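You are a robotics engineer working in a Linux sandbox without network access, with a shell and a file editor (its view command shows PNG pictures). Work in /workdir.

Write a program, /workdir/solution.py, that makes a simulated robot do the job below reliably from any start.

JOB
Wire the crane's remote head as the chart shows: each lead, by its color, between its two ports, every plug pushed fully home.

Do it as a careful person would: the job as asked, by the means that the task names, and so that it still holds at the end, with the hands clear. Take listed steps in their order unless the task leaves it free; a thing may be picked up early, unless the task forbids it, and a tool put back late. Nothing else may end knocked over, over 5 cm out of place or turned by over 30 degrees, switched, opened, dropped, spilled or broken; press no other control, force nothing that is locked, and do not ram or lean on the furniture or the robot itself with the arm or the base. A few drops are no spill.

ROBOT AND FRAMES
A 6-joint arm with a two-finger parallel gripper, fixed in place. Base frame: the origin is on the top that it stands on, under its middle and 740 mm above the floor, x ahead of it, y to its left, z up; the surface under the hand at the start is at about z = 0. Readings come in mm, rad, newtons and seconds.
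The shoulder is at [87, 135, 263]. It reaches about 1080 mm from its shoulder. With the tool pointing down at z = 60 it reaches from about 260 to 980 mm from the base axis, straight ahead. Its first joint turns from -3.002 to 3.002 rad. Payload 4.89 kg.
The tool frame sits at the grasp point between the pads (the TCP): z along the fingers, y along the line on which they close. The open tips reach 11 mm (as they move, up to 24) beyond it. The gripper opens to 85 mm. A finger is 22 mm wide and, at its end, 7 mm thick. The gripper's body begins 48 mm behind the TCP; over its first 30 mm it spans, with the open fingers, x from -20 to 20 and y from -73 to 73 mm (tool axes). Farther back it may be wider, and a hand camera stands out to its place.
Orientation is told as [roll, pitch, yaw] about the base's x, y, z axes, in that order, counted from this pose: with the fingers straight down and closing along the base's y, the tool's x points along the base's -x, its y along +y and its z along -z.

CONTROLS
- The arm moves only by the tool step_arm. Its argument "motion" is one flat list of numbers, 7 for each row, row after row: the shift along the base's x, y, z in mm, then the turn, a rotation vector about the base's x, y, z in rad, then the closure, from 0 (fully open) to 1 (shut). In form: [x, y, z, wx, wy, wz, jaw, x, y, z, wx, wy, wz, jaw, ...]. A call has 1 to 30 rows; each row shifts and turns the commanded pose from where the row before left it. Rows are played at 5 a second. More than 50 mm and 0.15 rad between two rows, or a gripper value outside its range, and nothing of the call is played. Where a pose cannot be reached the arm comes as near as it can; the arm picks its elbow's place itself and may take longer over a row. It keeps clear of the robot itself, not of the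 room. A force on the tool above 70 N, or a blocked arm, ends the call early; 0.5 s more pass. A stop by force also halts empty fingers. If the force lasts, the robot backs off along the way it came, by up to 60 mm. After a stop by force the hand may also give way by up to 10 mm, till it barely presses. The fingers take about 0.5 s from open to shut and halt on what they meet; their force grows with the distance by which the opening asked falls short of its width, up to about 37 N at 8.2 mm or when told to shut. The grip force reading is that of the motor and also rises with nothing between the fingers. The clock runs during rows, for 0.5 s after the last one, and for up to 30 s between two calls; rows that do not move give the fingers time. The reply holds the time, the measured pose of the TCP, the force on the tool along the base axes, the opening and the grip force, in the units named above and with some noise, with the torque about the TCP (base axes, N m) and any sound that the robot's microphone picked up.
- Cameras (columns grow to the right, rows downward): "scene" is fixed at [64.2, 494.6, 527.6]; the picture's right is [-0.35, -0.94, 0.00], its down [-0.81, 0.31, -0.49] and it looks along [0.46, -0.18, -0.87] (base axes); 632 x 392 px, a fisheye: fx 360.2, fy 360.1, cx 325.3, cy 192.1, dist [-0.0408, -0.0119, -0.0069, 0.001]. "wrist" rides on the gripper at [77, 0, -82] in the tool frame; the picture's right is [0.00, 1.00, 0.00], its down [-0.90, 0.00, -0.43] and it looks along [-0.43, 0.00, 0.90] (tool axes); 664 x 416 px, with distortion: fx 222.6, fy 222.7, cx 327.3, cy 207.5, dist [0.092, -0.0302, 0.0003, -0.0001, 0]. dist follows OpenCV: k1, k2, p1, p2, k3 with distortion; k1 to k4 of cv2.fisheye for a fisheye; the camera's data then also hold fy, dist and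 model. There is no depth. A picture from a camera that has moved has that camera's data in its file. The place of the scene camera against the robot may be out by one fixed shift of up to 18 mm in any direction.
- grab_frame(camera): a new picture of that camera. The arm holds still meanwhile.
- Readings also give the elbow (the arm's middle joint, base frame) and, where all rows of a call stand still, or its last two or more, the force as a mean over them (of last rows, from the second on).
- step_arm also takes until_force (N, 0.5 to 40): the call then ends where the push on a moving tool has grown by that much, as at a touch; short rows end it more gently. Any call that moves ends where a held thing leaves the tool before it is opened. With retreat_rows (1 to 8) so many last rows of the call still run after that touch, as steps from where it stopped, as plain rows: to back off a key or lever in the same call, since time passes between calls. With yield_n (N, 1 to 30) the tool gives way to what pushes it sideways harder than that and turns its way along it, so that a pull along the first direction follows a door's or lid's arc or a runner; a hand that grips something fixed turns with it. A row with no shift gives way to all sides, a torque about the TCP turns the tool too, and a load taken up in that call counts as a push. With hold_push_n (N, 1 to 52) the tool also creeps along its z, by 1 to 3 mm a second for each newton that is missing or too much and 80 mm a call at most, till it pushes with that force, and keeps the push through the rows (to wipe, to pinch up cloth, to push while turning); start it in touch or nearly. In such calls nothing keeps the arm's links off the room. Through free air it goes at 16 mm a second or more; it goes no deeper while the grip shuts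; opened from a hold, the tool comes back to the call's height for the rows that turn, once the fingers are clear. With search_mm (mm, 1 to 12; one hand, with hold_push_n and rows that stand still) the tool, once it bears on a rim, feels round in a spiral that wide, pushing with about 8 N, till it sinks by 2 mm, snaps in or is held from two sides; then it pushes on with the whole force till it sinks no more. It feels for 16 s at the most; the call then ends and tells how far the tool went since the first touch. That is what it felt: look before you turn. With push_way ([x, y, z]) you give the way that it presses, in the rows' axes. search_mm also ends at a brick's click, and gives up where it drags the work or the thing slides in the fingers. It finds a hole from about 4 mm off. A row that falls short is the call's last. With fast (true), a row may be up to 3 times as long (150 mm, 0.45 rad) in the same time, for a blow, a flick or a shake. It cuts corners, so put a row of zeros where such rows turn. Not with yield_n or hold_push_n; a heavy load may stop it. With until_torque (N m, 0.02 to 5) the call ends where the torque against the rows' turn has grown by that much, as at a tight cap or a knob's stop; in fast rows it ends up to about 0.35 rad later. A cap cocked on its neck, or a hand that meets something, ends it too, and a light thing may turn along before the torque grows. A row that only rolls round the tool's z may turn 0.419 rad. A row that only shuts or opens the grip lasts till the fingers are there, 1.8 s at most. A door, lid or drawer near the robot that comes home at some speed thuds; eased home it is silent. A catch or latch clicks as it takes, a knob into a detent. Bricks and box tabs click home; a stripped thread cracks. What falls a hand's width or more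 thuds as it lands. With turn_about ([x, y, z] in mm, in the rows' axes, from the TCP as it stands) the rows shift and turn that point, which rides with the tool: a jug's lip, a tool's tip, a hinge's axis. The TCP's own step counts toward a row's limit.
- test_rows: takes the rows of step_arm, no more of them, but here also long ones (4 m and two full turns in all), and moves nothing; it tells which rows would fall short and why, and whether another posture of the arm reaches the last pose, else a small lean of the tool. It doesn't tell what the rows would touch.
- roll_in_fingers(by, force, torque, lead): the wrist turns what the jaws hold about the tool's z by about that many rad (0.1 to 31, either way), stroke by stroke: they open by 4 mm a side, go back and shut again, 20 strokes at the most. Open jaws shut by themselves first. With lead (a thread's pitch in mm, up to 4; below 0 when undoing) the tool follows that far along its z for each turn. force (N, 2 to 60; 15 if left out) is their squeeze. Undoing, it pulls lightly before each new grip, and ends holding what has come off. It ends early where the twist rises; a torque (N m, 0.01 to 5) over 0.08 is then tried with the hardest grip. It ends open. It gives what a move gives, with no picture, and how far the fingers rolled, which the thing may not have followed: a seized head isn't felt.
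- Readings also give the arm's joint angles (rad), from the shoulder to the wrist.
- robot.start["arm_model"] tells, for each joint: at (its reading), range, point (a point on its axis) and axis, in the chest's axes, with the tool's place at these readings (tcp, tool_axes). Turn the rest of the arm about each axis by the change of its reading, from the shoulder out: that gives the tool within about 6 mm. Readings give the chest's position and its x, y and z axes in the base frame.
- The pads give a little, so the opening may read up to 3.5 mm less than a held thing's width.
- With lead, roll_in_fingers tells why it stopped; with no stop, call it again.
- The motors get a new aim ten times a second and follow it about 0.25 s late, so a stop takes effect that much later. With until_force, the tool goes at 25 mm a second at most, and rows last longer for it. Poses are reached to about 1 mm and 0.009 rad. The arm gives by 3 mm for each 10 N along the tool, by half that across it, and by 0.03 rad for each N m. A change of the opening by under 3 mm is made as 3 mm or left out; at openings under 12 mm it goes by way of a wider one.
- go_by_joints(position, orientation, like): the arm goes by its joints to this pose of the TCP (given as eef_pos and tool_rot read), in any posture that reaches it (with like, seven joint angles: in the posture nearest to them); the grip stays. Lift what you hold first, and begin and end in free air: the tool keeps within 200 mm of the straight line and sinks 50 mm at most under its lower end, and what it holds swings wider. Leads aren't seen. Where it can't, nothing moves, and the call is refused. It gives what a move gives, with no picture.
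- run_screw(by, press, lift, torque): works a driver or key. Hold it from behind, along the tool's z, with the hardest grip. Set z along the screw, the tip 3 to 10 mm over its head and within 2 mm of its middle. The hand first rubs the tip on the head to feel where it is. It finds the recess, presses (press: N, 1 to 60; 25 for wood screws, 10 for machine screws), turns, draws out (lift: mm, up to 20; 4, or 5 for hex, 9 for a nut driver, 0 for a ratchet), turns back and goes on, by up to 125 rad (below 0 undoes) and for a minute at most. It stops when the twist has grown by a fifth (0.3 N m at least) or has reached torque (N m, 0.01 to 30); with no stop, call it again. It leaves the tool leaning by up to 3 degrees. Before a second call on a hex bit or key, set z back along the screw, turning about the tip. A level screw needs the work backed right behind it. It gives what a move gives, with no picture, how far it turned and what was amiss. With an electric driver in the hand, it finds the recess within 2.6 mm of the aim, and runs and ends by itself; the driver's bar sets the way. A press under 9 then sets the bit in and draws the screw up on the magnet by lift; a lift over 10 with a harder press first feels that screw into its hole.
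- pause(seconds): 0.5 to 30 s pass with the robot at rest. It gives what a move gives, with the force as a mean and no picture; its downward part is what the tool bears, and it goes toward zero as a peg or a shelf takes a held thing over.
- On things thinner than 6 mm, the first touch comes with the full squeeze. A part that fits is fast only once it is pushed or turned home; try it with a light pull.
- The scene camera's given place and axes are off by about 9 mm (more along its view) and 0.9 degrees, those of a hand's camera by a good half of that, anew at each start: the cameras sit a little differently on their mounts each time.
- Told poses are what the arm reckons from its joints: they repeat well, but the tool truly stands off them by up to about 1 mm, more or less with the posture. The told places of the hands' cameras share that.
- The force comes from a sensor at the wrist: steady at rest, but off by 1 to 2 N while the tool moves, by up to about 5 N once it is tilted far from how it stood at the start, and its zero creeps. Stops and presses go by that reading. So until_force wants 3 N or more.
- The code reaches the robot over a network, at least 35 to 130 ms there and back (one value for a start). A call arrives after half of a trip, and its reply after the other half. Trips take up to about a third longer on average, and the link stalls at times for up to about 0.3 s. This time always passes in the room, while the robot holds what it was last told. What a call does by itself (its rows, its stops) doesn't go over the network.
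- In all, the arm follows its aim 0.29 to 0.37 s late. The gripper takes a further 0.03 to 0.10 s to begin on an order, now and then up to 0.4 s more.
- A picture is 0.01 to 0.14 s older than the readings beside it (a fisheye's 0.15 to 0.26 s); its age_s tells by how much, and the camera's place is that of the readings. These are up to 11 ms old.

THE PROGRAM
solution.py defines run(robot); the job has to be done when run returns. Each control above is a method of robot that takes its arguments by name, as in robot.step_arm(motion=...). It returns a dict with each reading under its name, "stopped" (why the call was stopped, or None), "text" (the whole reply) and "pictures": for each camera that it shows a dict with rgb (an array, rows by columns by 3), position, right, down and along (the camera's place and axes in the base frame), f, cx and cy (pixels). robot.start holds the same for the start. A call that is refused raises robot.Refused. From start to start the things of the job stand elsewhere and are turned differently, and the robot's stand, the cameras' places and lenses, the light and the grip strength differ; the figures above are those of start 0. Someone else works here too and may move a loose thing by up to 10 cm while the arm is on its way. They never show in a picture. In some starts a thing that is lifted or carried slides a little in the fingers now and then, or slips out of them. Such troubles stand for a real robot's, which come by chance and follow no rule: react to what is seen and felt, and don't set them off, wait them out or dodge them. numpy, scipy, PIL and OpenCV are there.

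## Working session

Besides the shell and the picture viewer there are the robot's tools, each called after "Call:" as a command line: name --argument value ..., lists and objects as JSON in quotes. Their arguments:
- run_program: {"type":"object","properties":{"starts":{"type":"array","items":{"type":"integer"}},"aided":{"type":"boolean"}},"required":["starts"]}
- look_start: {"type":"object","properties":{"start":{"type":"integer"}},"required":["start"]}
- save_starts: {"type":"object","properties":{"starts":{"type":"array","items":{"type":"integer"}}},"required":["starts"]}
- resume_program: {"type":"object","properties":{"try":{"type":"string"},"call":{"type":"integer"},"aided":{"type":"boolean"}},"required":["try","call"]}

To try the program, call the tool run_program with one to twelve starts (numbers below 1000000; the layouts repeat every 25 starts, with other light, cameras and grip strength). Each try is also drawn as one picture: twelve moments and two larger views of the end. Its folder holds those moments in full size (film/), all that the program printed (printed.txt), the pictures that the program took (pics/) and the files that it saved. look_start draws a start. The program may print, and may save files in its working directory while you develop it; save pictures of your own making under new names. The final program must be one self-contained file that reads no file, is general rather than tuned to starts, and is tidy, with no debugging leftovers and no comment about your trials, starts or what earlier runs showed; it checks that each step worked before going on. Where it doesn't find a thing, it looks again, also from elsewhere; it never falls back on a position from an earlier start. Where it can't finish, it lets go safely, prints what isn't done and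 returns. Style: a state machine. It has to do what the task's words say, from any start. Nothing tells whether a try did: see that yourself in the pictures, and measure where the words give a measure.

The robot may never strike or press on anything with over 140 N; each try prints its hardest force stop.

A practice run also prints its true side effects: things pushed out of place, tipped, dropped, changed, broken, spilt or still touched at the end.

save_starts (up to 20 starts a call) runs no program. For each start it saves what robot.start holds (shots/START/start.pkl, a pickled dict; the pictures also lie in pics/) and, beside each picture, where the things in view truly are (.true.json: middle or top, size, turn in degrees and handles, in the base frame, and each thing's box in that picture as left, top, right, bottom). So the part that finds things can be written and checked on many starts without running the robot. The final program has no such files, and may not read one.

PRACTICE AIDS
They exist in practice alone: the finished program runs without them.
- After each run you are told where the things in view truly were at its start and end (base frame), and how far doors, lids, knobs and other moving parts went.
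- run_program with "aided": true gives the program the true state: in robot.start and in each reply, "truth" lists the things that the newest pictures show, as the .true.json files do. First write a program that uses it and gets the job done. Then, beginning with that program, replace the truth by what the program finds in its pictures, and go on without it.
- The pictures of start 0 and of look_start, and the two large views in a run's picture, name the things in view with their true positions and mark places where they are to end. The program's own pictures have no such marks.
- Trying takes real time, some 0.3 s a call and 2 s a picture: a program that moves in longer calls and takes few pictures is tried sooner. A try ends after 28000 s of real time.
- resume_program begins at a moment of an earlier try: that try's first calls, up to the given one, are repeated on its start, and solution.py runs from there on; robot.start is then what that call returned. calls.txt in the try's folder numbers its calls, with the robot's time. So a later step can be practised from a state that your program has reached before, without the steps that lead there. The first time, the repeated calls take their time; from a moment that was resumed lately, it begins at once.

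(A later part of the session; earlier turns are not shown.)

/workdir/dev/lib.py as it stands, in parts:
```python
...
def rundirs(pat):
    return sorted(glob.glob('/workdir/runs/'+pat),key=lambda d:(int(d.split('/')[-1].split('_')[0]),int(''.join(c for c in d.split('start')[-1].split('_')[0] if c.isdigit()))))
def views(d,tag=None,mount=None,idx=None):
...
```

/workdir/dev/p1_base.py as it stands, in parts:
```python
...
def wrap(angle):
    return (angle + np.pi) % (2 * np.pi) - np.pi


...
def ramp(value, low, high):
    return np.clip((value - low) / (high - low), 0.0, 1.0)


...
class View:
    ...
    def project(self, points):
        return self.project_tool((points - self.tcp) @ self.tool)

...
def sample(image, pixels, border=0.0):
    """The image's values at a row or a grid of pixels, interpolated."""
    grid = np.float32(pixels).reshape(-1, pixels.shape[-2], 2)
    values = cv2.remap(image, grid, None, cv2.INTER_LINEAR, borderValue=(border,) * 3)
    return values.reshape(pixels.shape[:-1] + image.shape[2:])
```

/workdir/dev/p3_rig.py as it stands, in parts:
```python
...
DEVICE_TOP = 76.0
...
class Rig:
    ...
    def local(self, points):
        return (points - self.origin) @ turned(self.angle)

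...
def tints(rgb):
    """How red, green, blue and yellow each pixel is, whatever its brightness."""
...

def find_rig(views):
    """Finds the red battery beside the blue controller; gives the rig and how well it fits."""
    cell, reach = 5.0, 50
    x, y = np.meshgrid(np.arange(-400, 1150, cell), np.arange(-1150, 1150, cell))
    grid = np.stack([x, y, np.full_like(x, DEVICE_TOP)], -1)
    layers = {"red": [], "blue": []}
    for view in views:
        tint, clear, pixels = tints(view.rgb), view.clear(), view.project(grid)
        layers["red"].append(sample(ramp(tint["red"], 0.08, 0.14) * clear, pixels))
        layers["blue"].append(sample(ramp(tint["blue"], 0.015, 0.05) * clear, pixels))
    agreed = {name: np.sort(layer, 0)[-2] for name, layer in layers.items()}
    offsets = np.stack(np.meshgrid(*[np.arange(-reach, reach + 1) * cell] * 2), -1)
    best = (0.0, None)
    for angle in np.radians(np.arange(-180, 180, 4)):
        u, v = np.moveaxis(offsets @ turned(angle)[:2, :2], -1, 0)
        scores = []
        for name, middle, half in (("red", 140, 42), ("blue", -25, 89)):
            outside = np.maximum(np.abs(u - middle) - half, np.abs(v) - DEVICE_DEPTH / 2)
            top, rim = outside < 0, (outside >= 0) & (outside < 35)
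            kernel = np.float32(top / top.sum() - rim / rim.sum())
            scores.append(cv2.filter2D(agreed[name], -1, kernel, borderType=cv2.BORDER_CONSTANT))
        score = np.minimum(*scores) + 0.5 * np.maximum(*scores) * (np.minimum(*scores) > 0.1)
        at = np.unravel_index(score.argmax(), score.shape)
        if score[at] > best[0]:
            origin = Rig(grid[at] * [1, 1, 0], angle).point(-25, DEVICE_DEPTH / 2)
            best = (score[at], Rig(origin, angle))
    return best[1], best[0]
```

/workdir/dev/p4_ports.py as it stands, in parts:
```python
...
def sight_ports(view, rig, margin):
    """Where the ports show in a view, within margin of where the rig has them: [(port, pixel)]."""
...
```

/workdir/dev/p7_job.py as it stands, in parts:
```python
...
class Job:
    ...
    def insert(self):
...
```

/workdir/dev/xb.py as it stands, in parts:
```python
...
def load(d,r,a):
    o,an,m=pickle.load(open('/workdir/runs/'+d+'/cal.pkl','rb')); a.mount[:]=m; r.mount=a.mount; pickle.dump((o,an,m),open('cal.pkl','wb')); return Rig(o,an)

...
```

```bash
cd /workdir && sed -n 330,610p dev/p7*.py; cat dev/drive.py
```

```text
        self.plug = found.flat() if found.on_side else found
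        self.chosen = self.best_grasp(self.grasps(), MOST_FOULING if self.port else 6 * MOST_FOULING)
        if self.chosen:
            return State.GRASP
        self.awkward.append(plug)
        return State.CHOOSE if self.port else State.FIND_CABLE

    def find_cable(self):
        """Plans to take the lead by its cable, near a plug that can't be taken."""
        plug, self.port = self.plug, None
        u, v, _ = self.rig.local(plug.centre)
        point = self.rig.point(u, max(v, 70), 0)
        self.survey_round(point, self.arm.yaw_near(self.rig.inward, point))
        stretches = find_stretches(plug.colour, self.close_ups, self.rig, point)
        self.chosen = self.best_grasp(cable_grasps(stretches, plug.centre), 2 * MOST_FOULING)
        if self.chosen:
            self.plug = self.chosen.plug
            return State.GRASP
        self.tries[plug.colour] += 1
        return State.SURVEY

    def look_again(self):
        """Corrects the grasp by a picture from just over the plug; False if the plug isn't as it was."""
        grasp, survey = self.chosen, Survey(self.arm.look(), self.rig)
        seen, reverse = (refine(replace(grasp.plug, yaw=grasp.plug.yaw + half), [survey], (2, 2, 0, 0.05, 0))
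                         for half in (0, np.pi))
        if seen.match < max(LEAST_MATCH, reverse.match - 0.03) or np.linalg.norm(seen.centre - grasp.plug.centre) > 5:
            return False
        self.plug = refine(grasp.plug, self.close_ups + [survey], (2, 2, 0, 0.05, 0))
        self.chosen = replace(grasp, plug=self.plug, yaw=grasp.yaw + wrap(self.plug.yaw - grasp.plug.yaw))
        return True

    def grasp(self):
        arm, grasp = self.arm, self.chosen
        by_cable = isinstance(self.plug, Stretch)
        arm.closure = 1 - grasp.opening / FULL_OPENING
        self.tries[self.plug.colour] += 1
        self.misses[grasp.kind] += 1
        if not (self.travel(grasp.place + 60 * UP, grasp.angles)
                and arm.move(grasp.place + 25 * UP, step=15, until_force=6) and (by_cable or self.look_again())):
            return self.let_go()
        grasp = self.chosen
        arm.move(grasp.place + 14 * UP, grasp.angles)
        arm.move(grasp.place, step=3, until_force=6)
        arm.set_opening(0)
        self.held = grasp.hold(arm.place, arm.axes)
        if arm.opening < 3 and not by_cable:
            return self.let_go()
        width, height = self.plug.section
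        if width > height and height - 1 < arm.opening < (width + height) / 2:
            self.tipping = 1 if self.tries["tipping"] % 2 else -1
            self.tries["tipping"] += 1
        elif self.port and arm.place[2] < grasp.place[2] + 4 and self.holds():
            return State.CARRY
        return State.PUT_DOWN

    def holds(self):
        """Whether the fingers hold the plug as it must go in; a round nose goes in at any roll."""
        width = self.plug.section[0]
        return width - 1.5 < self.arm.opening < width + (6.5 if self.plug.colour == "red" else 1.5)

    def held_centre(self):
        return self.arm.place + self.arm.axes @ self.held.offset

    # ---- laying down

    def resting_place(self, spot, angles):
        """Where the hand sets what it holds on the table at a spot."""
        axes, width = turned(*angles), self.arm.opening
        place = spot - axes @ self.held.offset
        by_fingers = finger_drop(axes, width + 8) + finger_reach(width) * axes[2, 2]
        by_plug = self.plug.section[1] / 2 - (axes @ self.held.offset)[2]
        return np.r_[place[:2], max(by_fingers, by_plug) + 1]

    def clear_spot(self, angles):
        """A place near the held plug with room for the fingers and the hand, and in no lead's way."""
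        rig, colour, start = self.rig, self.plug.colour, self.held_centre() * [1, 1, 0]
        by_cable = isinstance(self.plug, Stretch)
        axes = turned(angles[0] + self.plug.yaw - self.held.yaw)
        area = np.stack(np.meshgrid(np.arange(-18, 31, 3), np.arange(-30, 31, 3), [3]), -1).reshape(-1, 3) @ axes.T
        mates = [plug for plug in self.plugs.get(colour, []) if not among(plug, [self.plug]) and not by_cable]
        loops = {port.colour for port in self.seated} - {colour}
        homeward = 0.5 * self.tries["laid", colour] * bool(self.anchors(colour) and not by_cable)
        home = rig.point(self.open_ports(colour)[0].u, 150)

        def drawback(spot):
            (u, v, _), place = rig.local(spot), self.resting_place(spot, angles)
            return (3 * covered(spot + area, self.surveys + self.close_ups).sum()
                    + abs(np.linalg.norm(spot - start) - 90 * by_cable) - 0.4 * (spot - start) @ axes[:, 0] * (not by_cable)
                    + 10 * max(0, (150 if by_cable else 90) - v) + 2 * max(0, v - 260) + 5 * max(0, abs(u + 110) - 330)
                    + 20 * overreach(place, angles) + homeward * np.linalg.norm(spot - home)
                    + sum(10 * max(0, np.linalg.norm(spot - anchor) - (190 if by_cable else 250))
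                          for anchor in self.anchors(colour))
                    + sum(400 * (np.prod((np.array([start, spot]) - mate.centre) @ mate.axes[:, 1]) < 0)
                          + 10 * max(0, 45 - np.linalg.norm(spot - mate.centre)) for mate in mates)
                    + sum(300 * in_loop(rig, loop, spot - 20 * self.outward) for loop in loops)
                    + 40 * max(0, 12 - clearance(rig, place, angles, self.chosen.opening, self.seated)))

        return min((start + distance * heading(turn) for distance in (30, 45, 60, 80, 100, 125, 150, 180, 220)
                    for turn in np.arange(20) * np.pi / 10), key=drawback)

    def put_down(self):
        """Lays what the fingers hold on a clear spot; a plug that lay on its side is tipped onto its face."""
        arm, tipping, self.tipping = self.arm, self.tipping, 0
        colour, by_cable = self.plug.colour, isinstance(self.plug, Stretch)
        if tipping or not self.port:
            self.misses[self.chosen.kind] -= 1
        if arm.opening < 3 and not by_cable:
            return self.let_go()
        arm.closure = 1.0
        yaw, middle = arm.angles[0], arm.free_yaw(arm.place)
        if self.anchors(colour) and not by_cable:
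            yaw += np.clip(self.held.yaw + self.swing() - yaw, -0.8, 0.8)
        angles = (np.clip(yaw, middle - WRIST_RANGE, middle + WRIST_RANGE), self.held.lean, tipping * np.radians(55))
        place = self.resting_place(self.clear_spot(angles), angles)
        self.tries["laid", colour] += 1
        height = 18 if arm.place[2] < 45 and not tipping else 55
        arm.shift(max(0, height + 25 - arm.place[2]) * UP + 3 * self.outward, step=6)
        self.travel(place + height * UP, angles, step=10, until_force=MOST_PULL)
        arm.move(self.resting_place(self.held_centre(), arm.angles), step=4, until_force=6)
        if tipping:
            arm.set_opening(arm.opening + 8)
            arm.shift(35 * arm.axes[:, 2], step=5)
        return self.let_go()

    def let_go(self):
        self.arm.set_opening(self.chosen.opening)
        self.rise()
        return State.SURVEY

    # ---- plugging in

    def holding_pose(self, hold, gap, height=PORT_HEIGHT):
        """The hand's pose that brings a plug, held so, before its port, gap short of home."""
        centre = seated_plug(self.rig, self.port, gap).centre + (height - PORT_HEIGHT) * UP
        yaw = hold.yaw + self.swing()
        angles = (yaw + wrap(2 * (self.rig.inward - yaw)) / 2, hold.lean, 0.0)
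        return centre - turned(*angles) @ hold.offset, angles

    def gap(self):
        """How far the held plug is from home."""
        return self.rig.local(self.held_centre())[1] - BODY_LENGTH / 2

    def way_overhead(self):
        """Poses that lift the whole lead clear of the others and pay it out over free table toward its port."""
        rig, colour = self.rig, self.plug.colour
        front, angles = self.holding_pose(self.held, 70, CARRY_HEIGHT)
        area = np.stack(np.meshgrid(*[np.arange(-80, 81, 4)] * 2, [3 - HANGING_HEIGHT]), -1).reshape(-1, 3)
        lanes = {turn: np.r_[front[:2], HANGING_HEIGHT] - 260 * heading(rig.inward + np.radians(turn))
                 for turn in range(-60, 61, 10)}
        turn = min(lanes, key=lambda turn: abs(turn) + 5 * overreach(lanes[turn], angles)
                   + 0.2 * covered(lanes[turn] + area, self.surveys).sum())
        u, v, _ = rig.local(self.arm.aim)
        top, hanging = rig.point(u, max(v, 160), HANGING_HEIGHT), within_reach(lanes[turn], angles)
        return [(within_reach(top, self.arm.angles), self.arm.angles), (hanging, angles),
                (within_reach((hanging + front) / 2 + 50 * UP, angles), angles)]

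    def carry(self):
        arm, colour = self.arm, self.plug.colour
        arm.shift((CARRY_HEIGHT - self.plug.centre[2]) * UP, step=15)
        way = self.way_overhead() if self.overhead else []
        way += [self.holding_pose(self.held, 70, CARRY_HEIGHT),
                self.holding_pose(self.held, NOSES[colour][0] + 14, PORT_HEIGHT + 14)]
        self.snagged.discard(colour)
        for pose in way:
            if not (self.holds() and self.travel(*pose, step=20, until_force=MOST_PULL)):
                if self.holds():
                    self.snagged.add(colour)
                return State.PUT_DOWN
        return State.INSERT if self.holds() else State.PUT_DOWN

    def at_rim(self):
        return self.gap() > NOSES[self.port.colour][0] - 2.8

    def nudge(self, rest):
        """Goes a short step toward the port; gives the push, counted from the force at rest."""
        self.arm.play([np.r_[-2.5 * self.outward, 0, 0, 0], np.zeros(6), np.zeros(6)])
        return (self.arm.force - rest) @ self.outward

    def push_home(self, rest):
        """Pushes on in short steps till the plug has snapped in and is home; False if it is stopped before."""
        snapped = False
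        for _ in range(14):
            before = self.gap()
            push = self.nudge(rest)
            snapped |= self.arm.tells("snap")
            on_rim = before - self.gap() < 0.55 and self.at_rim()
            if push > 19 or push > 9 and (snapped or on_rim) or self.gap() < -5:
                break
        return snapped

    def press(self, rows, force, **options):
        """Plays rows under a steady push toward the port; True if the plug snapped in."""
        arm = self.arm
        arm.play(rows, hold_push_n=force, push_way=(-self.outward).tolist(), **options)
        arm.aim, arm.aim_axes, arm.angles = arm.place, arm.axes, arm.measured_angles()
        return arm.tells("snap")

    def rock(self):
        """Rocks a wedged plug up and down about its tip, pushing all the while."""
        self.arm.set_opening(0)
        for way in (1, -1, -1, 1) * 3:
            tip = self.held_centre() - (BODY_LENGTH / 2 + NOSES[self.port.colour][0]) * self.outward
            rows = [np.r_[0, 0, 0, way * np.radians(2) * heading(self.rig.angle)]] * 4
            if self.press(rows, 18, turn_about=(tip - self.arm.place).tolist()):
                self.press(np.zeros((3, 6)), 15)
                return True
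        return False

    def insert(self):
        arm, gap = self.arm, NOSES[self.port.colour][0] + 4
        arm.move(*self.holding_pose(self.held, gap), step=10)
        arm.shift(seated_plug(self.rig, self.port, gap).centre - self.held_centre())
        if opening := PUSHING_GRIPS[self.port.colour]:
            arm.set_opening(opening)
        rest = arm.force
        home = self.push_home(rest)
        if not home and self.at_rim():
            arm.move(arm.place + self.outward)
            home = self.press(np.zeros((3, 6)), 10, search_mm=5) or self.push_home(rest)
        if not (home or not self.at_rim() and self.rock()):
            arm.move(arm.place + 25 * self.outward, step=6)
            return State.PUT_DOWN
        self.misses[self.chosen.kind] -= 1
        self.release(rest)
        return State.CHECK_PORT

    def release(self, rest):
        """Eases the push on a seated plug, opens the fingers and lifts the hand."""
        arm = self.arm
        arm.shift(self.outward * max(0.0, (arm.force - rest) @ self.outward - 3) / GIVE)
        arm.set_opening(arm.opening + 14)
        self.rise()

    def press_home(self):
        """Pushes each seated plug once more, as the work on the others may have drawn it back a little."""
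        arm = self.arm
        for port in sorted(self.seated, key=PORTS.index):
            plug = seated_plug(self.rig, port)
            grasp = Grasp(plug, arm.yaw_near(self.rig.inward, plug.centre), 0.0, 0.0, 4.0, 3.0, plug.section[0] + 14)
            arm.closure = 1 - grasp.opening / FULL_OPENING
            if self.travel(grasp.place + 50 * UP, grasp.angles) and arm.move(grasp.place, step=8, until_force=5):
                rest = arm.force
                arm.set_opening(PUSHING_GRIPS[port.colour])
                for _ in range(4):
                    if arm.opening < min(plug.section) - 2 or self.nudge(rest) > 17:
                        break
                self.release(rest)
            self.rise()
        return State.CHECK_ALL

    # ---- ending

    def recover(self):
        """After a state has failed: sets down what the fingers hold and takes the job up again."""
        arm = self.arm
        arm.aim, arm.aim_axes, arm.angles = arm.place, arm.axes, arm.measured_angles()
        if arm.reading["grip_force"] > 10 and self.held:
            arm.move(self.resting_place(self.held_centre(), arm.angles), step=4, until_force=6)
            self.let_go()
        if self.tries["troubles"] >= MOST_TROUBLES:
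            return State.FINISH
        return State.SURVEY if self.surveys else State.FIND_DEVICES

    def finish(self):
        self.arm.set_opening(FULL_OPENING)
        if self.rig:
            u, v, z = self.rig.local(self.arm.place)
            self.arm.move(self.rig.point(u, max(v, 180), max(z, 220)), (self.arm.angles[0], 0.0))
        return State.END


def run(robot):
    job, state = Job(robot), State.FIND_DEVICES
    while state is not State.END:
        state = job.step(state)
    missing = [f"{port.colour} plug in {port}" for port in PORTS if port not in job.seated]
    print("Not done: " + ", ".join(missing) if missing else "All eight plugs are home.")
"""dev driver: runs the Job with logging against the truth"""
from dev.lib import *
import dev.lib as L, time, traceback
D=np.radians
def fmt(x,n=1): return '('+','.join(('%.'+str(n)+'f')%v for v in np.atleast_1d(x))+')'
class DevJob(Job):
    def __init__(s,r):
        super().__init__(r); s.r=r; r.mount=s.arm.mount; s.out=open('log.txt','w'); s.brief=[]; s.hist=[]; s.notes=[]
    def log(s,*a): print(*a,file=s.out,flush=True)
    def near(s,col,pt):
        T=trueplugs(s.r.truth,col)
        return min(T,key=lambda q:np.linalg.norm(q.centre-pt)) if T else None
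    def desc(s,p):
        t='%s%s%s h%.0f'%(p.colour[0].upper(),'c' if isinstance(p,Stretch) else '',fmt(s.rig.local(p.centre),0),np.degrees(wrap(p.yaw-s.rig.inward)))
        if isinstance(p,Stretch): return t
        t+=' m%.2f'%p.match+(' p%.0f'%np.degrees(p.pitch) if p.pitch else '')
        q=s.near(p.colour,p.centre)
        if q:
            e=(p.centre-q.centre)@q.axes; dy=np.degrees(wrap(p.yaw-q.yaw))
            if np.abs(e).max()>2 or abs(dy)>4 or abs(np.degrees(q.pitch-p.pitch))>3: t+=' ERR%s dy%.0f tp%.0f'%(fmt(e,0),dy,np.degrees(q.pitch))
        return t
    def is_seated(s,port,survey):
        e=seated_plug(s.rig,port); f=refine(e,[survey],(3,3,0,.05,0)); ok=super().is_seated(port,survey)
        q=s.near(port.colour,e.centre)
        if not ok or f.match<.65: s.notes.append('seated?%s %s m%.2f%s true%s'%(port.u,ok,f.match,fmt(s.rig.local(f.centre)-s.rig.local(e.centre),0),q and fmt(s.rig.local(q.centre)-s.rig.local(e.centre),0)))
        return ok
    def is_hooked(s,*a):
        o=super().is_hooked(*a)
        if o: s.brief.append('hook')
        return o
    def best_grasp(s,*o):
        g=super().best_grasp(*o)
        if g: s.notes.append('{%sL%.0f%s b%.0f%s op%.0f%s f%.0f c%.0f}'%('F' if not g.kind[1] else '',np.degrees(g.lean),' r%.0f'%np.degrees(g.roll) if g.roll else '',g.back,' hi' if g.lift>2 else '',g.opening,' sw%.0f'%np.degrees(s.swing()) if s.port else '',g.fouling(s.close_ups),clearance(s.rig,g.place,g.angles,g.opening,s.seated)))
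        else: s.notes.append('{none of %d}'%len(list(o[0])))
        return g
    def clear_spot(s,a):
        o=super().clear_spot(a); s.notes.append('to'+fmt(s.rig.local(o)[:2],0)+(' TIP' if a[2] else '')); return o
    def push_home(s,rest):
        a=s.arm; P=a.play; T=[]
        def play(rows,**k):
            o=P(rows,**k); F=(a.force-rest)@turned(s.rig.angle); T.append('%.1f:%.0f%s%s'%(s.gap(),F[1],'(%.0f,%.0f)'%(F[0],F[2]) if max(abs(F[0]),abs(F[2]))>4 else '','S' if 'snap' in a.reading['text'] else '')); return o
        a.play=play; o=super().push_home(rest); a.play=P; s.notes.append(' '.join(T[-1:] if o else T[-4:]))
        return o
    def press(s,rows,force,**k):
        o=super().press(rows,force,**k); s.notes.append('%s%.1f%s'%('srch' if 'search_mm' in k else 'r',s.gap(),'S'*o))
        b='srch' if 'search_mm' in k else 'rock'
        if s.brief[-1:]!=[b]: s.brief.append(b)
        return o
    def carry(s):
        o=super().carry()
        if o.name=='INSERT' and s.r.truth is not None:
            s.arm.look(); q=s.near(s.port.colour,s.arm.place)
            if q:
                e=(q.centre-s.held_centre())@turned(s.rig.inward); dy=np.degrees(wrap(q.yaw-s.rig.inward))
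                s.notes.append('%s p%.0f'%(fmt(e),np.degrees(q.pitch))+(' y%.0f'%dy if abs(dy)>2 else ''))
        return o
    def step(s,state):
        s.r.tag=state.name; c0=s.r.calls; n0=len(s.r.meta); t0=time.process_time(); s.notes=[]
        nxt=super().step(state); n=state.name; x=''
        if n=='MEASURE_PORTS':
            x='%s %.2f %s'%(fmt(s.rig.origin),np.degrees(s.rig.angle),fmt(s.arm.mount*[1,1,1,1e3,1e3,1e3])); pickle.dump((s.rig.origin,s.rig.angle,s.arm.mount),open('cal.pkl','wb'))
        if n=='SURVEY': x=' '.join(c[0].upper()+fmt(s.rig.local(p.centre)[:2],0) for c,ps in s.plugs.items() for p in ps) if nxt.name=='CHOOSE' else ''
        if n in('INSPECT','FIND_CABLE'): x=s.desc(s.plug)+' >%s%s'%(int(s.port.u) if s.port else 'aside',' HIGH' if s.port and s.overhead else '')
        if n=='GRASP': x='w%.1f'%s.arm.opening
        s.log('[%d|%d] %s -> %s'%(c0,n0,n,nxt.name),x,*s.notes,'cpu%.1f'%(time.process_time()-t0))
        s.hist.append(dict(call=s.r.calls,next=nxt.name,seated=[PORTS.index(p) for p in s.seated])); pickle.dump(s.hist,open('hist.pkl','wb'))
        c=s.plug.colour[0] if s.plug else ''
        tag={('INSPECT','CHOOSE'):'?',('FIND_CABLE','GRASP'):'tug',('FIND_CABLE','SURVEY'):'notug',('GRASP','SURVEY'):'miss',('GRASP','PUT_DOWN'):'tip' if s.tipping else 'bad' if s.port else 'mv',('CARRY','PUT_DOWN'):'snag' if s.snagged else 'lost',('INSERT','PUT_DOWN'):'noins',('CHECK_ALL','SURVEY'):'POPPED',('RECOVER','SURVEY'):'RECOVER',('MEASURE_PORTS','FIND_DEVICES'):'recal',('FIND_DEVICES','FIND_DEVICES'):'refind'}.get((n,nxt.name))
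        if tag: s.brief.append(c+':'+tag)
        if n=='CHECK_PORT': s.brief.append(c.upper()+'^'*bool(s.overhead)+('' if s.port in s.seated else '!'))
        return nxt
def drive(robot,resume=None,state='FIND_DEVICES',maxsteps=200,cls=DevJob):
    r=Rec(robot); job=cls(r); state=State[state]; t0=time.time()
    if resume:
        d,call=resume; o,an,m=pickle.load(open('/workdir/runs/'+d+'/cal.pkl','rb')); job.arm.mount[:]=m; job.rig=Rig(o,an); pickle.dump((o,an,m),open('cal.pkl','wb')); r.calls=call
        if os.path.exists('/workdir/runs/'+d+'/hist.pkl'):
            h=[h for h in pickle.load(open('/workdir/runs/'+d+'/hist.pkl','rb')) if h['call']<=call]
            if h: job.seated={PORTS[i] for i in h[-1]['seated']}
    try:
        for _ in range(maxsteps):
            if state is State.END: break
            state=job.step(state)
    except Exception: traceback.print_exc(file=sys.stdout)
    mv=open('moves.txt').read()
    print(' '.join(job.brief),'|',len(job.seated),{w:mv.count(w) for w in ('blocked','pop','thud','left the') if w in mv})
    return job
```

View /workdir/runs/037_start135/pics/014_wrist.png

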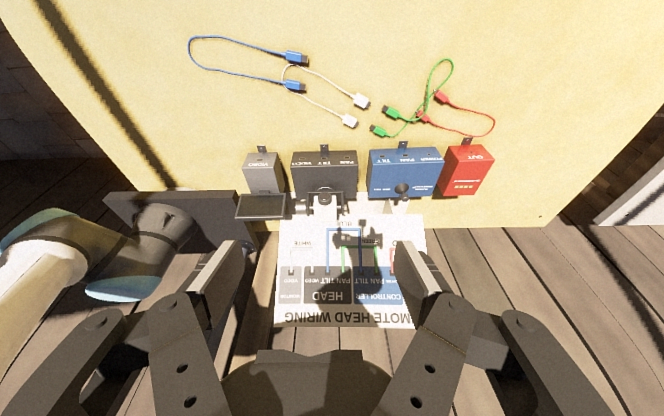

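```bash
cd /workdir && cat dev/lib.py && cat runs/037_start135/log.txt && python - <<'E'
import cv2,numpy as np
ims=[cv2.imread('runs/037_start135/pics/%03d_wrist.png'%i) for i in (16,19,21,23,30,33)]
g=np.vstack([np.hstack(ims[:2]),np.hstack(ims[2:4]),np.hstack(ims[4:])])
cv2.imwrite('tmp/g.png',g)
E
```

```text
import glob,os,pickle,sys
for _f in sorted(glob.glob('/workdir/dev/p[0-9]*.py')):
    exec(compile(open(_f).read(),_f,'exec'))
def oldviews(d):
    out=[]
    for f in sorted(glob.glob(f'{d}/e*.pkl'),key=lambda f:int(f.split('/e')[-1][:-4])):
        o=pickle.load(open(f,'rb'))
        if 'wrist' in o['pictures']:
            v=View(o['pictures']['wrist'],o['reading']['eef_pos'],o['reading']['grip_width'],np.zeros(6)); v.truth=o.get('truth'); out.append(v)
    return out
def grid(ims,cols,name='/workdir/tmp/g.png'):
    ims=[np.uint8(np.clip(i if i.ndim==3 else np.dstack([i]*3),0,255)) for i in ims]
    h=max(i.shape[0] for i in ims); w=max(i.shape[1] for i in ims)
    ims=[np.pad(i,((0,h-i.shape[0]),(0,w-i.shape[1]),(0,0))) for i in ims]
    while len(ims)%cols: ims.append(ims[0]*0)
    cv2.imwrite(name,np.vstack([np.hstack(ims[i:i+cols]) for i in range(0,len(ims),cols)])[:,:,::-1])
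def label(im,t,y=14):
    im=np.ascontiguousarray(np.uint8(np.clip(im if im.ndim==3 else np.dstack([im]*3),0,255))); cv2.putText(im,str(t),(3,y),0,0.45,(255,0,255),1); return im
class Rec:
    """dev wrapper: logs each picture's readings and truth"""
    def __init__(s,robot):
        s.r=robot; s.start=robot.start; s.Refused=robot.Refused; s.last=robot.start; s.meta=[]; s.tag=''; s.truth=robot.start.get('truth'); s.calls=0; s.mount=np.zeros(6); s.log=open('moves.txt','w')
    def step_arm(s,**k):
        o=s.r.step_arm(**k); s.last=o; s.calls+=1
        ex=[l for l in o['text'].split('\n') if l.startswith(('heard','the tool went','mean force','out of reach'))]
        print(s.calls,s.tag,'t',o['time'],len(k['motion'])//7,{a:b for a,b in k.items() if a!='motion'},o['eef_pos'],o['tool_rot'],'F',o['contact_force'],'w',o['grip_width'],o['grip_force'],'q7',o['joint angles'][-1],(o['stopped'] or '')[:90],ex,file=s.log,flush=True)
        return o
    def __getattr__(s,n):
        f=getattr(s.r,n)
        def g(**k):
            s.calls+=1; o=f(**k); print(s.calls,n,o['text'][:150].replace('\n',' '),file=s.log,flush=True); return o
        return g
    def grab_frame(s,camera):
        o=s.r.grab_frame(camera=camera); s.calls+=1
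        s.truth=o.get('truth')
        if camera=='wrist':
            s.meta.append(dict(tag=s.tag,tcp=s.last['eef_pos'],opening=s.last['grip_width'],truth=s.truth,call=s.calls,mount=np.array(s.mount)))
            pickle.dump(s.meta,open('meta.pkl','wb'))
            print(s.calls,'PIC',len(s.meta)-1,s.tag,file=s.log,flush=True)
        return o
import json
def rundirs(pat):
    return sorted(glob.glob('/workdir/runs/'+pat),key=lambda d:(int(d.split('/')[-1].split('_')[0]),int(''.join(c for c in d.split('start')[-1].split('_')[0] if c.isdigit()))))
def views(d,tag=None,mount=None,idx=None):
    meta=pickle.load(open(d+'/meta.pkl','rb')); fs=sorted(glob.glob(d+'/pics/*_wrist.png'),key=lambda f:int(f.split('/')[-1].split('_')[0]))[-len(meta):]
    out=[]
    for i,(m,f) in enumerate(zip(meta,fs)):
        if tag is not None and not m['tag'].startswith(tag): continue
        if idx is not None and i not in idx: continue
        p=json.load(open(f[:-4]+'.json')); p['rgb']=cv2.imread(f)[:,:,::-1].copy()
        v=View(p,m['tcp'],m['opening'],m.get('mount',np.zeros(6)) if mount is None else mount); v.truth=m['truth']; v.tag=m['tag']; v.file=f; v.told=np.array(p['position']); v.i=i; out.append(v)
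    return out
def showmaps(maps,table=None):
    im=np.zeros(maps['red'].shape+(3,))
    for c,k in (('red',(255,0,0)),('green',(0,220,0)),('blue',(40,70,255)),('white',(255,255,255))): im+=maps[c][...,None]*k
    if table is not None: im=im*(0.35+0.65*table[...,None])+(1-table[...,None])*[40,0,40]
    return im
def dataset():
    C=pickle.load(open('/workdir/tmp/cal.pkl','rb'))
    return [(d,Rig(o,a),m) for d,(o,a,m) in C.items() if not d.endswith('23')]
def trueplugs(truth,colour=None):
    out=[]
    for t in truth or []:
        if t['name'].endswith('plug') and (colour is None or t['name'].startswith(colour)):
            c=t['name'].split()[0]; y=np.radians(t['yaw']+90); p=np.radians(t['tilt']-90)
            out.append(Plug(c,np.array(t['centre'])-turned(y,p)[:,0]*NOSES[c][0]/2,y,p))
    return out
def drawplug(im,view,p,col=(255,0,255),k=1,off=(0,0)):
    for part in p.outlines():
        cv2.polylines(im,[np.int32(cv2.convexHull(np.float32((view.project(part)-off+.5)*k-.5))*16)],True,col,1,cv2.LINE_AA,4)
[0|0] FIND_DEVICES -> MEASURE_PORTS  cpu1.7
[13|6] MEASURE_PORTS -> FIND_DEVICES (257.9,-661.9,0.0) -93.14 (0.0,0.0,0.0,0.0,0.0,0.0) cpu0.3
[20|9] FIND_DEVICES -> FIND_DEVICES  cpu1.0
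[30|13] FIND_DEVICES -> MEASURE_PORTS  cpu1.7
[42|19] MEASURE_PORTS -> FIND_DEVICES (228.8,-685.1,-1.9) -91.81 (0.0,0.0,0.0,0.0,0.0,0.0) cpu0.3
[49|22] FIND_DEVICES -> FIND_DEVICES  cpu0.9
[59|26] FIND_DEVICES -> FINISH  cpu0.0
[59|26] FINISH -> END  cpu0.0
```

View /workdir/tmp/g.png

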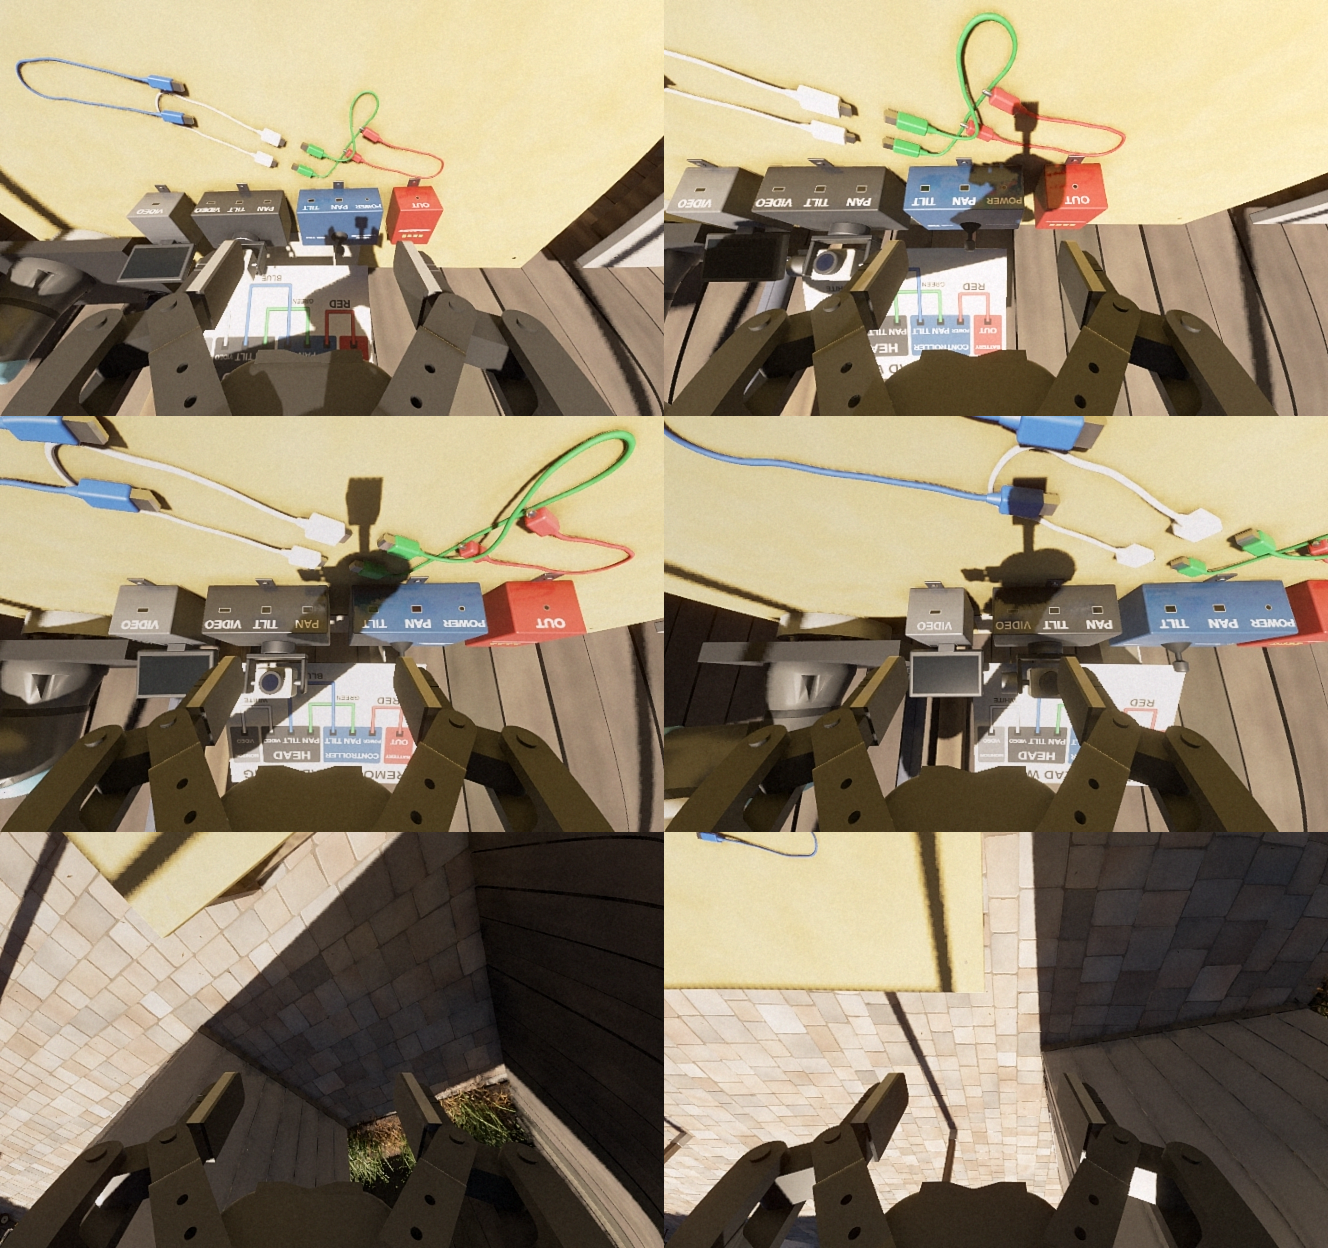

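```bash
cd /workdir && cat > tmp/c9.py <<'E'
import sys; sys.path.insert(0,'/workdir')
from dev.lib import *
d='/workdir/runs/037_start135'
V=views(d,mount=np.zeros(6))
for t in V[4].truth:
    if 'plug' not in t['name']: print(t['name'],t.get('centre'),t.get('yaw'))
print([ (v.i,v.tag[:4]) for v in V])
r,s=find_rig(V[:4]); print(r.origin,np.degrees(r.angle),s)
r,s=find_rig(V[4:6]); print(r.origin,np.degrees(r.angle),s)
for m in (40,60):
  for v in V[6:9]:
    S=sight_ports(v,r,m); print(m,[(p.u,px.round()) for p,px in S])
for dd in rundirs('*start10')+rundirs('*start35'):
    if os.path.exists(dd+'/cal.pkl'): print(dd,pickle.load(open(dd+'/cal.pkl','rb')))
E
python tmp/c9.py; head -30 runs/037_start135/moves.txt | cut -c1-220
```

```text
red lead [293.0, -830.0, 3.0] None
green lead [350.0, -709.0, 7.0] None
blue lead [449.0, -298.0, 3.0] None
white lead [389.0, -459.0, 3.0] None
[(0, 'FIND'), (1, 'FIND'), (2, 'FIND'), (3, 'FIND'), (4, 'FIND'), (5, 'FIND'), (6, 'MEAS'), (7, 'MEAS'), (8, 'MEAS'), (9, 'FIND'), (10, 'FIND'), (11, 'FIND'), (12, 'FIND'), (13, 'FIND'), (14, 'FIND'), (15, 'FIND'), (16, 'FIND'), (17, 'FIND'), (18, 'FIND'), (19, 'MEAS'), (20, 'MEAS'), (21, 'MEAS'), (22, 'FIND'), (23, 'FIND'), (24, 'FIND'), (25, 'FIND')]
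[ 239.83654621 -642.07429963    0.        ] -92.0 0.6895003
[ 274.83654621 -672.07429963    0.        ] -92.0 0.9380255
40 []
40 [(165, array([545., 188.]))]
40 []
60 []
60 [(165, array([545., 188.]))]
60 []
/workdir/runs/023_start10 (array([ 2.29613720e+02, -6.89617095e+02, -2.47999400e-01]), np.float64(-1.5706939947702347), array([-2.40061241e+00, -2.69613580e+00, -2.83452695e+00,  2.26788266e-03,
       -3.82391760e-03,  4.63336634e-03]))
/workdir/runs/029_start10 (array([ 2.29605275e+02, -6.89654049e+02, -2.66844713e-01]), np.float64(-1.5715012805450772), array([-2.25637497e+00, -2.51171229e+00, -2.88324970e+00,  1.75621902e-03,
       -4.34894259e-03,  5.19198366e-03]))
/workdir/runs/032_start35 (array([ 2.29334719e+02, -6.89481995e+02, -3.31265018e-01]), np.float64(-1.5696940475260328), array([ 4.41785911e+00,  2.22598619e+00, -3.59308584e+00, -8.61209152e-03,
       -3.09852493e-03, -1.95915023e-03]))
/workdir/runs/033_start35 (array([ 2.29253176e+02, -6.89515757e+02, -3.21437918e-01]), np.float64(-1.569711405252872), array([ 4.64331145e+00,  2.22823326e+00, -3.58146544e+00, -1.00293300e-02,
       -2.85912303e-03, -1.99579784e-03]))
1 FIND_DEVICES t 3.2 12 {} [415.1, -422.8, 519.2] [0.0, 0.0, 0.0] F [0.1, -0.2, -0.6] w 85.1 0.0 q7 -1.117  []
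2 FIND_DEVICES t 6.4 12 {} [519.5, 1.0, 519.9] [0.002, 0.0, 1.225] F [0.2, 0.1, 0.0] w 85.1 0.1 q7 -1.518  []
3 PIC 0 FIND_DEVICES
4 FIND_DEVICES t 9.8 12 {} [519.3, 0.1, 519.7] [0.002, -0.176, 0.0] F [0.3, 0.2, 0.3] w 85.1 0.1 q7 -0.325  []
5 PIC 1 FIND_DEVICES
6 FIND_DEVICES t 13.6 14 {} [519.8, 0.2, 519.4] [0.0, -0.435, -1.4] F [0.4, -0.8, 1.4] w 85.1 0.1 q7 1.299  []
7 PIC 2 FIND_DEVICES
8 FIND_DEVICES t 16.1 7 {} [449.4, -29.6, 520.0] [-0.002, -0.435, -2.093] F [1.0, -1.2, 0.1] w 85.1 0.1 q7 1.953  []
9 PIC 3 FIND_DEVICES
10 FIND_DEVICES t 20.5 13 {} [464.4, -489.1, 499.4] [0.0, -0.347, 3.105] F [0.1, 0.7, -0.4] w 85.1 0.1 q7 2.222  []
11 PIC 4 FIND_DEVICES
12 FIND_DEVICES t 23.1 8 {} [458.9, -669.8, 328.7] [0.002, -0.349, 3.105] F [-0.2, 0.4, 0.0] w 85.1 0.1 q7 2.091  []
13 PIC 5 FIND_DEVICES
14 MEASURE_PORTS t 26.0 7 {} [418.6, -732.4, 171.6] [0.002, -0.78, 3.11] F [-0.5, -0.8, 0.3] w 85.1 0.1 q7 2.232  ['out of reach, approached as far as the arm can: row 6 (row 6: joint 3 at its end (1 is at the shoulder);
15 PIC 6 MEASURE_PORTS
16 MEASURE_PORTS t 28.3 6 {} [418.4, -566.6, 139.4] [-0.002, -0.878, 3.11] F [-0.5, -1.6, -0.2] w 85.1 0.0 q7 2.414  []
17 PIC 7 MEASURE_PORTS
18 MEASURE_PORTS t 30.5 6 {} [425.2, -386.7, 138.9] [0.005, -0.878, 3.1] F [0.0, -1.8, -0.3] w 85.1 0.2 q7 2.578  []
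19 PIC 8 MEASURE_PORTS
20 MEASURE_PORTS t 32.5 4 {} [524.8, -391.8, 139.6] [0.003, -0.878, 3.101] F [-1.0, -1.5, 0.0] w 85.1 0.0 q7 2.66  []
21 FIND_DEVICES t 37.4 21 {} [524.0, -391.8, 500.1] [0.007, -0.867, 3.102] F [-0.4, -1.2, -0.6] w 85.1 0.0 q7 2.653  ['out of reach, approached as far as the arm can: row 20 (row 20: joint 3 at its end (1 is at the shoul
22 FIND_DEVICES t 44.0 29 {} [431.4, 118.1, 544.8] [-0.004, -0.363, -0.064] F [-0.7, -0.7, 0.1] w 85.1 0.0 q7 0.028  []
23 FIND_DEVICES t 47.1 11 {} [398.4, 300.5, 560.1] [0.0, -0.176, 1.049] F [-0.2, 0.0, -0.1] w 85.1 0.1 q7 -0.679  []
24 PIC 9 FIND_DEVICES
25 FIND_DEVICES t 50.3 10 {} [599.8, 149.8, 559.7] [0.0, -0.176, 0.0] F [-0.2, 0.8, 0.0] w 85.1 0.0 q7 0.031  []
26 PIC 10 FIND_DEVICES
27 FIND_DEVICES t 53.3 10 {} [599.6, -200.9, 559.9] [-0.004, -0.176, -0.52] F [0.1, 0.9, 0.5] w 85.1 0.1 q7 -0.075  []
28 PIC 11 FIND_DEVICES
29 FIND_DEVICES t 56.3 10 {} [349.0, -400.6, 560.1] [0.0, -0.176, -1.571] F [0.3, -0.1, 0.0] w 85.1 0.0 q7 0.377  []
30 PIC 12 FIND_DEVICES
```

```bash
cd /workdir && cat > tmp/fr.py <<'E'
import sys; sys.path.insert(0,'/workdir')
from dev.lib import *
from multiprocessing import Pool
def one(d):
    try:
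        V=views(d,mount=np.zeros(6),idx=range(6))
    except Exception as e: return None
    if len(V)<6 or not all(v.tag.startswith('FIND_DEV') for v in V): return None
    if d.endswith('start135'): o,a=np.array([229.5,-689.6,0]),-np.pi/2
    elif os.path.exists(d+'/cal.pkl'): o,a,m=pickle.load(open(d+'/cal.pkl','rb'))
    else: return None
    R=Rig(o,a); out=[]
    for vs in (V[:4],V[4:6]):
        r,s=find_rig(vs); e=R.local(r.origin); out+=[e[0],e[1],np.degrees(wrap(r.angle-a)),s]
    return d.split('/')[-1],out
if __name__=='__main__':
    ds={}
    for d in rundirs('0*start*'):
        if os.path.exists(d+'/meta.pkl') and 'from' not in d: ds[d.split('start')[-1]]=d
    with Pool(8) as p: res=[r for r in p.map(one,list(ds.values())) if r]
    A=np.array([r[1] for r in res]); print(len(A)); np.set_printoptions(precision=2,suppress=True,linewidth=150)
    print('min',A.min(0)); print('mean',A.mean(0)); print('max',A.max(0))
    for n,o in res:
        if max(abs(o[4]),abs(o[5]))>float(sys.argv[1]) or o[3]<.45 or o[7]<.5: print(n,np.array(o))
E
nproc; python tmp/fr.py 25
python - <<'E'
s=open('dev/p3_rig.py').read()
old=s[s.index('def find_rig'):s.index('    agreed =')]
new='''def find_rig(views):
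    """Finds the footprints of the red battery and the blue controller; gives the rig and how well it fits."""
    cell, reach = 5.0, 50
    x, y = np.meshgrid(np.arange(-400, 1150, cell), np.arange(-1150, 1150, cell))
    grid = np.stack([x, y, np.zeros_like(x)], -1)
    layers = {"red": [], "blue": []}
    for view in views:
        tint, clear = tints(view.rgb), view.clear()
        foot_and_top = [view.project(grid + height * UP) for height in (6, DEVICE_TOP - 6)]
        for name, levels in (("red", (0.08, 0.14)), ("blue", (0.015, 0.05))):
            layers[name].append(np.min([sample(ramp(tint[name], *levels) * clear, pixels) for pixels in foot_and_top], 0))
'''
s=s.replace(old,new).replace("Rig(grid[at] * [1, 1, 0], angle)","Rig(grid[at], angle)")
open('dev/p3_rig.py','w').write(s)
E
python tmp/fr.py 12
```

```text
2
47
min [ -62.   -291.05  -13.97    0.36  -34.38  -15.16   -3.97    0.49]
mean [-18.8   -3.16  -2.15   0.81  -8.68  10.81   2.02   0.99]
max [14.85 38.23  2.03  1.11  6.76 45.34 14.05  1.12]
022_start1 [-23.28   4.56  -1.95   1.05 -28.89  10.92  14.05   0.93]
022_start3 [-12.16   2.29   1.01   1.09 -34.38  20.34  13.01   0.8 ]
029_start7 [-38.35   4.4   -2.01   0.76  -3.34  44.39  -2.01   0.96]
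031_start24 [-8.38  5.58  0.95  1.06 -8.35 40.93  0.95  0.91]
032_start26 [  5.2   38.23 -13.97   0.6   -2.72  -0.24  -1.97   0.49]
033_start32 [-3.77 11.96 -6.06  0.59 -7.09 38.76  1.94  0.97]
033_start33 [-32.38   5.67  -2.04   0.71 -27.97  22.03  13.96   0.83]
037_start130 [  14.85 -291.05    0.07    0.36   -0.48   -6.07    0.07    1.1 ]
037_start135 [-47.53  10.34  -2.     0.69 -17.53  45.34  -2.     0.94]
037_start147 [-38.34  26.37  -5.98   0.59 -19.51  28.85  10.02   0.95]
037_start149 [-11.65  14.46  -3.     1.05 -20.16  33.35   9.     0.97]multiprocessing.pool.RemoteTraceback: 
"""
Traceback (most recent call last):
  File "/workdir/tmp/fr.py", line 14, in one
    r,s=find_rig(vs); e=R.local(r.origin); out+=[e[0],e[1],np.degrees(wrap(r.angle-a)),s]
                                ^^^^^^^^
AttributeError: 'NoneType' object has no attribute 'origin'
"""

The above exception was the direct cause of the following exception:

Traceback (most recent call last):
  File "/workdir/tmp/fr.py", line 20, in <module>
    with Pool(8) as p: res=[r for r in p.map(one,list(ds.values())) if r]
                                       ~~~~~^^^^^^^^^^^^^^^^^^^^^^^
AttributeError: 'NoneType' object has no attribute 'origin'
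```

```bash
cd /workdir && sed -i 's/r,s=find_rig(vs); e=R.local/r,s=find_rig(vs); r=r or Rig(o+999,a); e=R.local/' tmp/fr.py && sed -i 's/Pool(8)/Pool(2)/' tmp/fr.py && python tmp/fr.py 12
```

```text
47
min [-999.32 -303.   -166.06    0.    -11.77  -15.15   -2.06    0.04]
mean [-118.57   71.45    8.02    0.31   -0.04   -1.11    1.59    1.01]
max [146.02 999.8   90.05   1.03  16.76  17.36   6.     1.22]
022_start1 [ -0.2  -11.49  10.05   0.39  -2.39  -7.17   2.05   0.81]
022_start5 [13.75  5.19 -3.97  0.35  4.58 -6.42  0.03  1.08]
022_start6 [ 20.68  -8.07   1.04   1.02   6.55 -15.15   1.04   1.14]
029_start7 [120.47  10.1  -42.01   0.     2.53   2.65   1.99   1.11]
027_start8 [146.02   0.86 -41.95   0.    -1.92  -1.75   2.05   1.17]
023_start9 [  16.71 -139.26   89.89    0.03   -6.06    3.87    1.89    1.01]
029_start10 [136.25   1.06 -41.96   0.     3.3    3.49   2.04   1.11]
023_start11 [ 40.54 -84.65  89.98   0.03   2.52  -6.55   1.98   1.04]
023_start12 [ -8.16 -18.92  14.     0.39  -5.65  -9.06   6.     0.68]
029_start13 [-93.88 -60.74  90.01   0.     3.07  -2.64   2.01   1.15]
029_start14 [-998.24  999.76    0.      0.     -6.7     2.55    1.96    1.06]
023_start15 [-18.84  -4.41  62.04   0.06   7.95  -6.92   2.04   1.18]
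029_start16 [ -1.89 -45.5   17.88   0.06   3.16  -0.81   1.88   1.15]
031_start17 [  6.43 -94.91  89.92   0.03  -6.48  -1.8    1.92   0.69]
031_start19 [-59.39 -47.94  66.     0.06  -6.36  -8.03   6.     0.76]
031_start22 [-998.2   999.8     0.      0.     -1.92    8.32    1.95    0.99]
031_start23 [-969.1   -41.64  -14.05    0.     -1.11   17.36    1.95    0.98]
032_start26 [ 20.2   23.24 -13.97   0.02  -6.84  -6.98   2.03   0.04]
033_start32 [ 10.85 -59.35  89.94   0.01  11.98  -9.51  -2.06   1.14]
033_start33 [136.44   1.29 -42.04   0.    -1.5    3.91   1.96   0.73]
033_start35 [-686.16 -164.71 -166.06    0.     -6.56   -1.15    1.94    1.  ]
033_start38 [130.66  10.75 -42.06   0.     2.7   -1.6    1.94   0.76]
032_start39 [-69.43 -75.67  90.05   0.    -2.53 -12.53   2.05   1.18]
032_start40 [ 111.17 -269.65   61.94    0.     -1.78   -2.07    1.94    1.14]
032_start47 [-998.6   999.4     0.      0.      3.71    3.45    1.98    1.11]
033_start63 [-998.22  999.78    0.      0.     -1.73    3.38    1.96    1.15]
037_start130 [  17.96 -303.    -87.93    0.2     4.52   -6.06    0.07    1.04]
037_start135 [121.3   11.07 -42.     0.    -6.64   8.59   2.     0.93]
037_start138 [140.44   0.36 -42.     0.     2.5   -2.13   2.     1.08]
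037_start140 [  31.29 -119.85   90.03    0.01   -1.82   -1.78    2.03    0.86]
037_start144 [  55.78 -133.34   90.04    0.     16.76   -8.54   -1.96    1.16]
037_start147 [-999.32  998.68    0.      0.      3.32   -1.81    2.02    1.03]
```

```bash
cd /workdir && python - <<'E'
import sys; sys.path.insert(0,'/workdir')
from dev.lib import *
ims=[]
for d in ('032_start26','037_start130'):
    V=views('/workdir/runs/'+d,idx=range(6))
    for v in (V[2],V[3],V[4],V[5]) if '130' in d else V[4:6]:
        t=tints(v.rgb); ims+=[v.rgb,np.dstack([ramp(t['red'],.08,.14),1-v.clear(),ramp(t['blue'],.015,.05)])*255]
grid([cv2.resize(np.uint8(i),None,fx=.6,fy=.6,interpolation=cv2.INTER_AREA) for i in ims],4)
E
```

```text
(no output)
```

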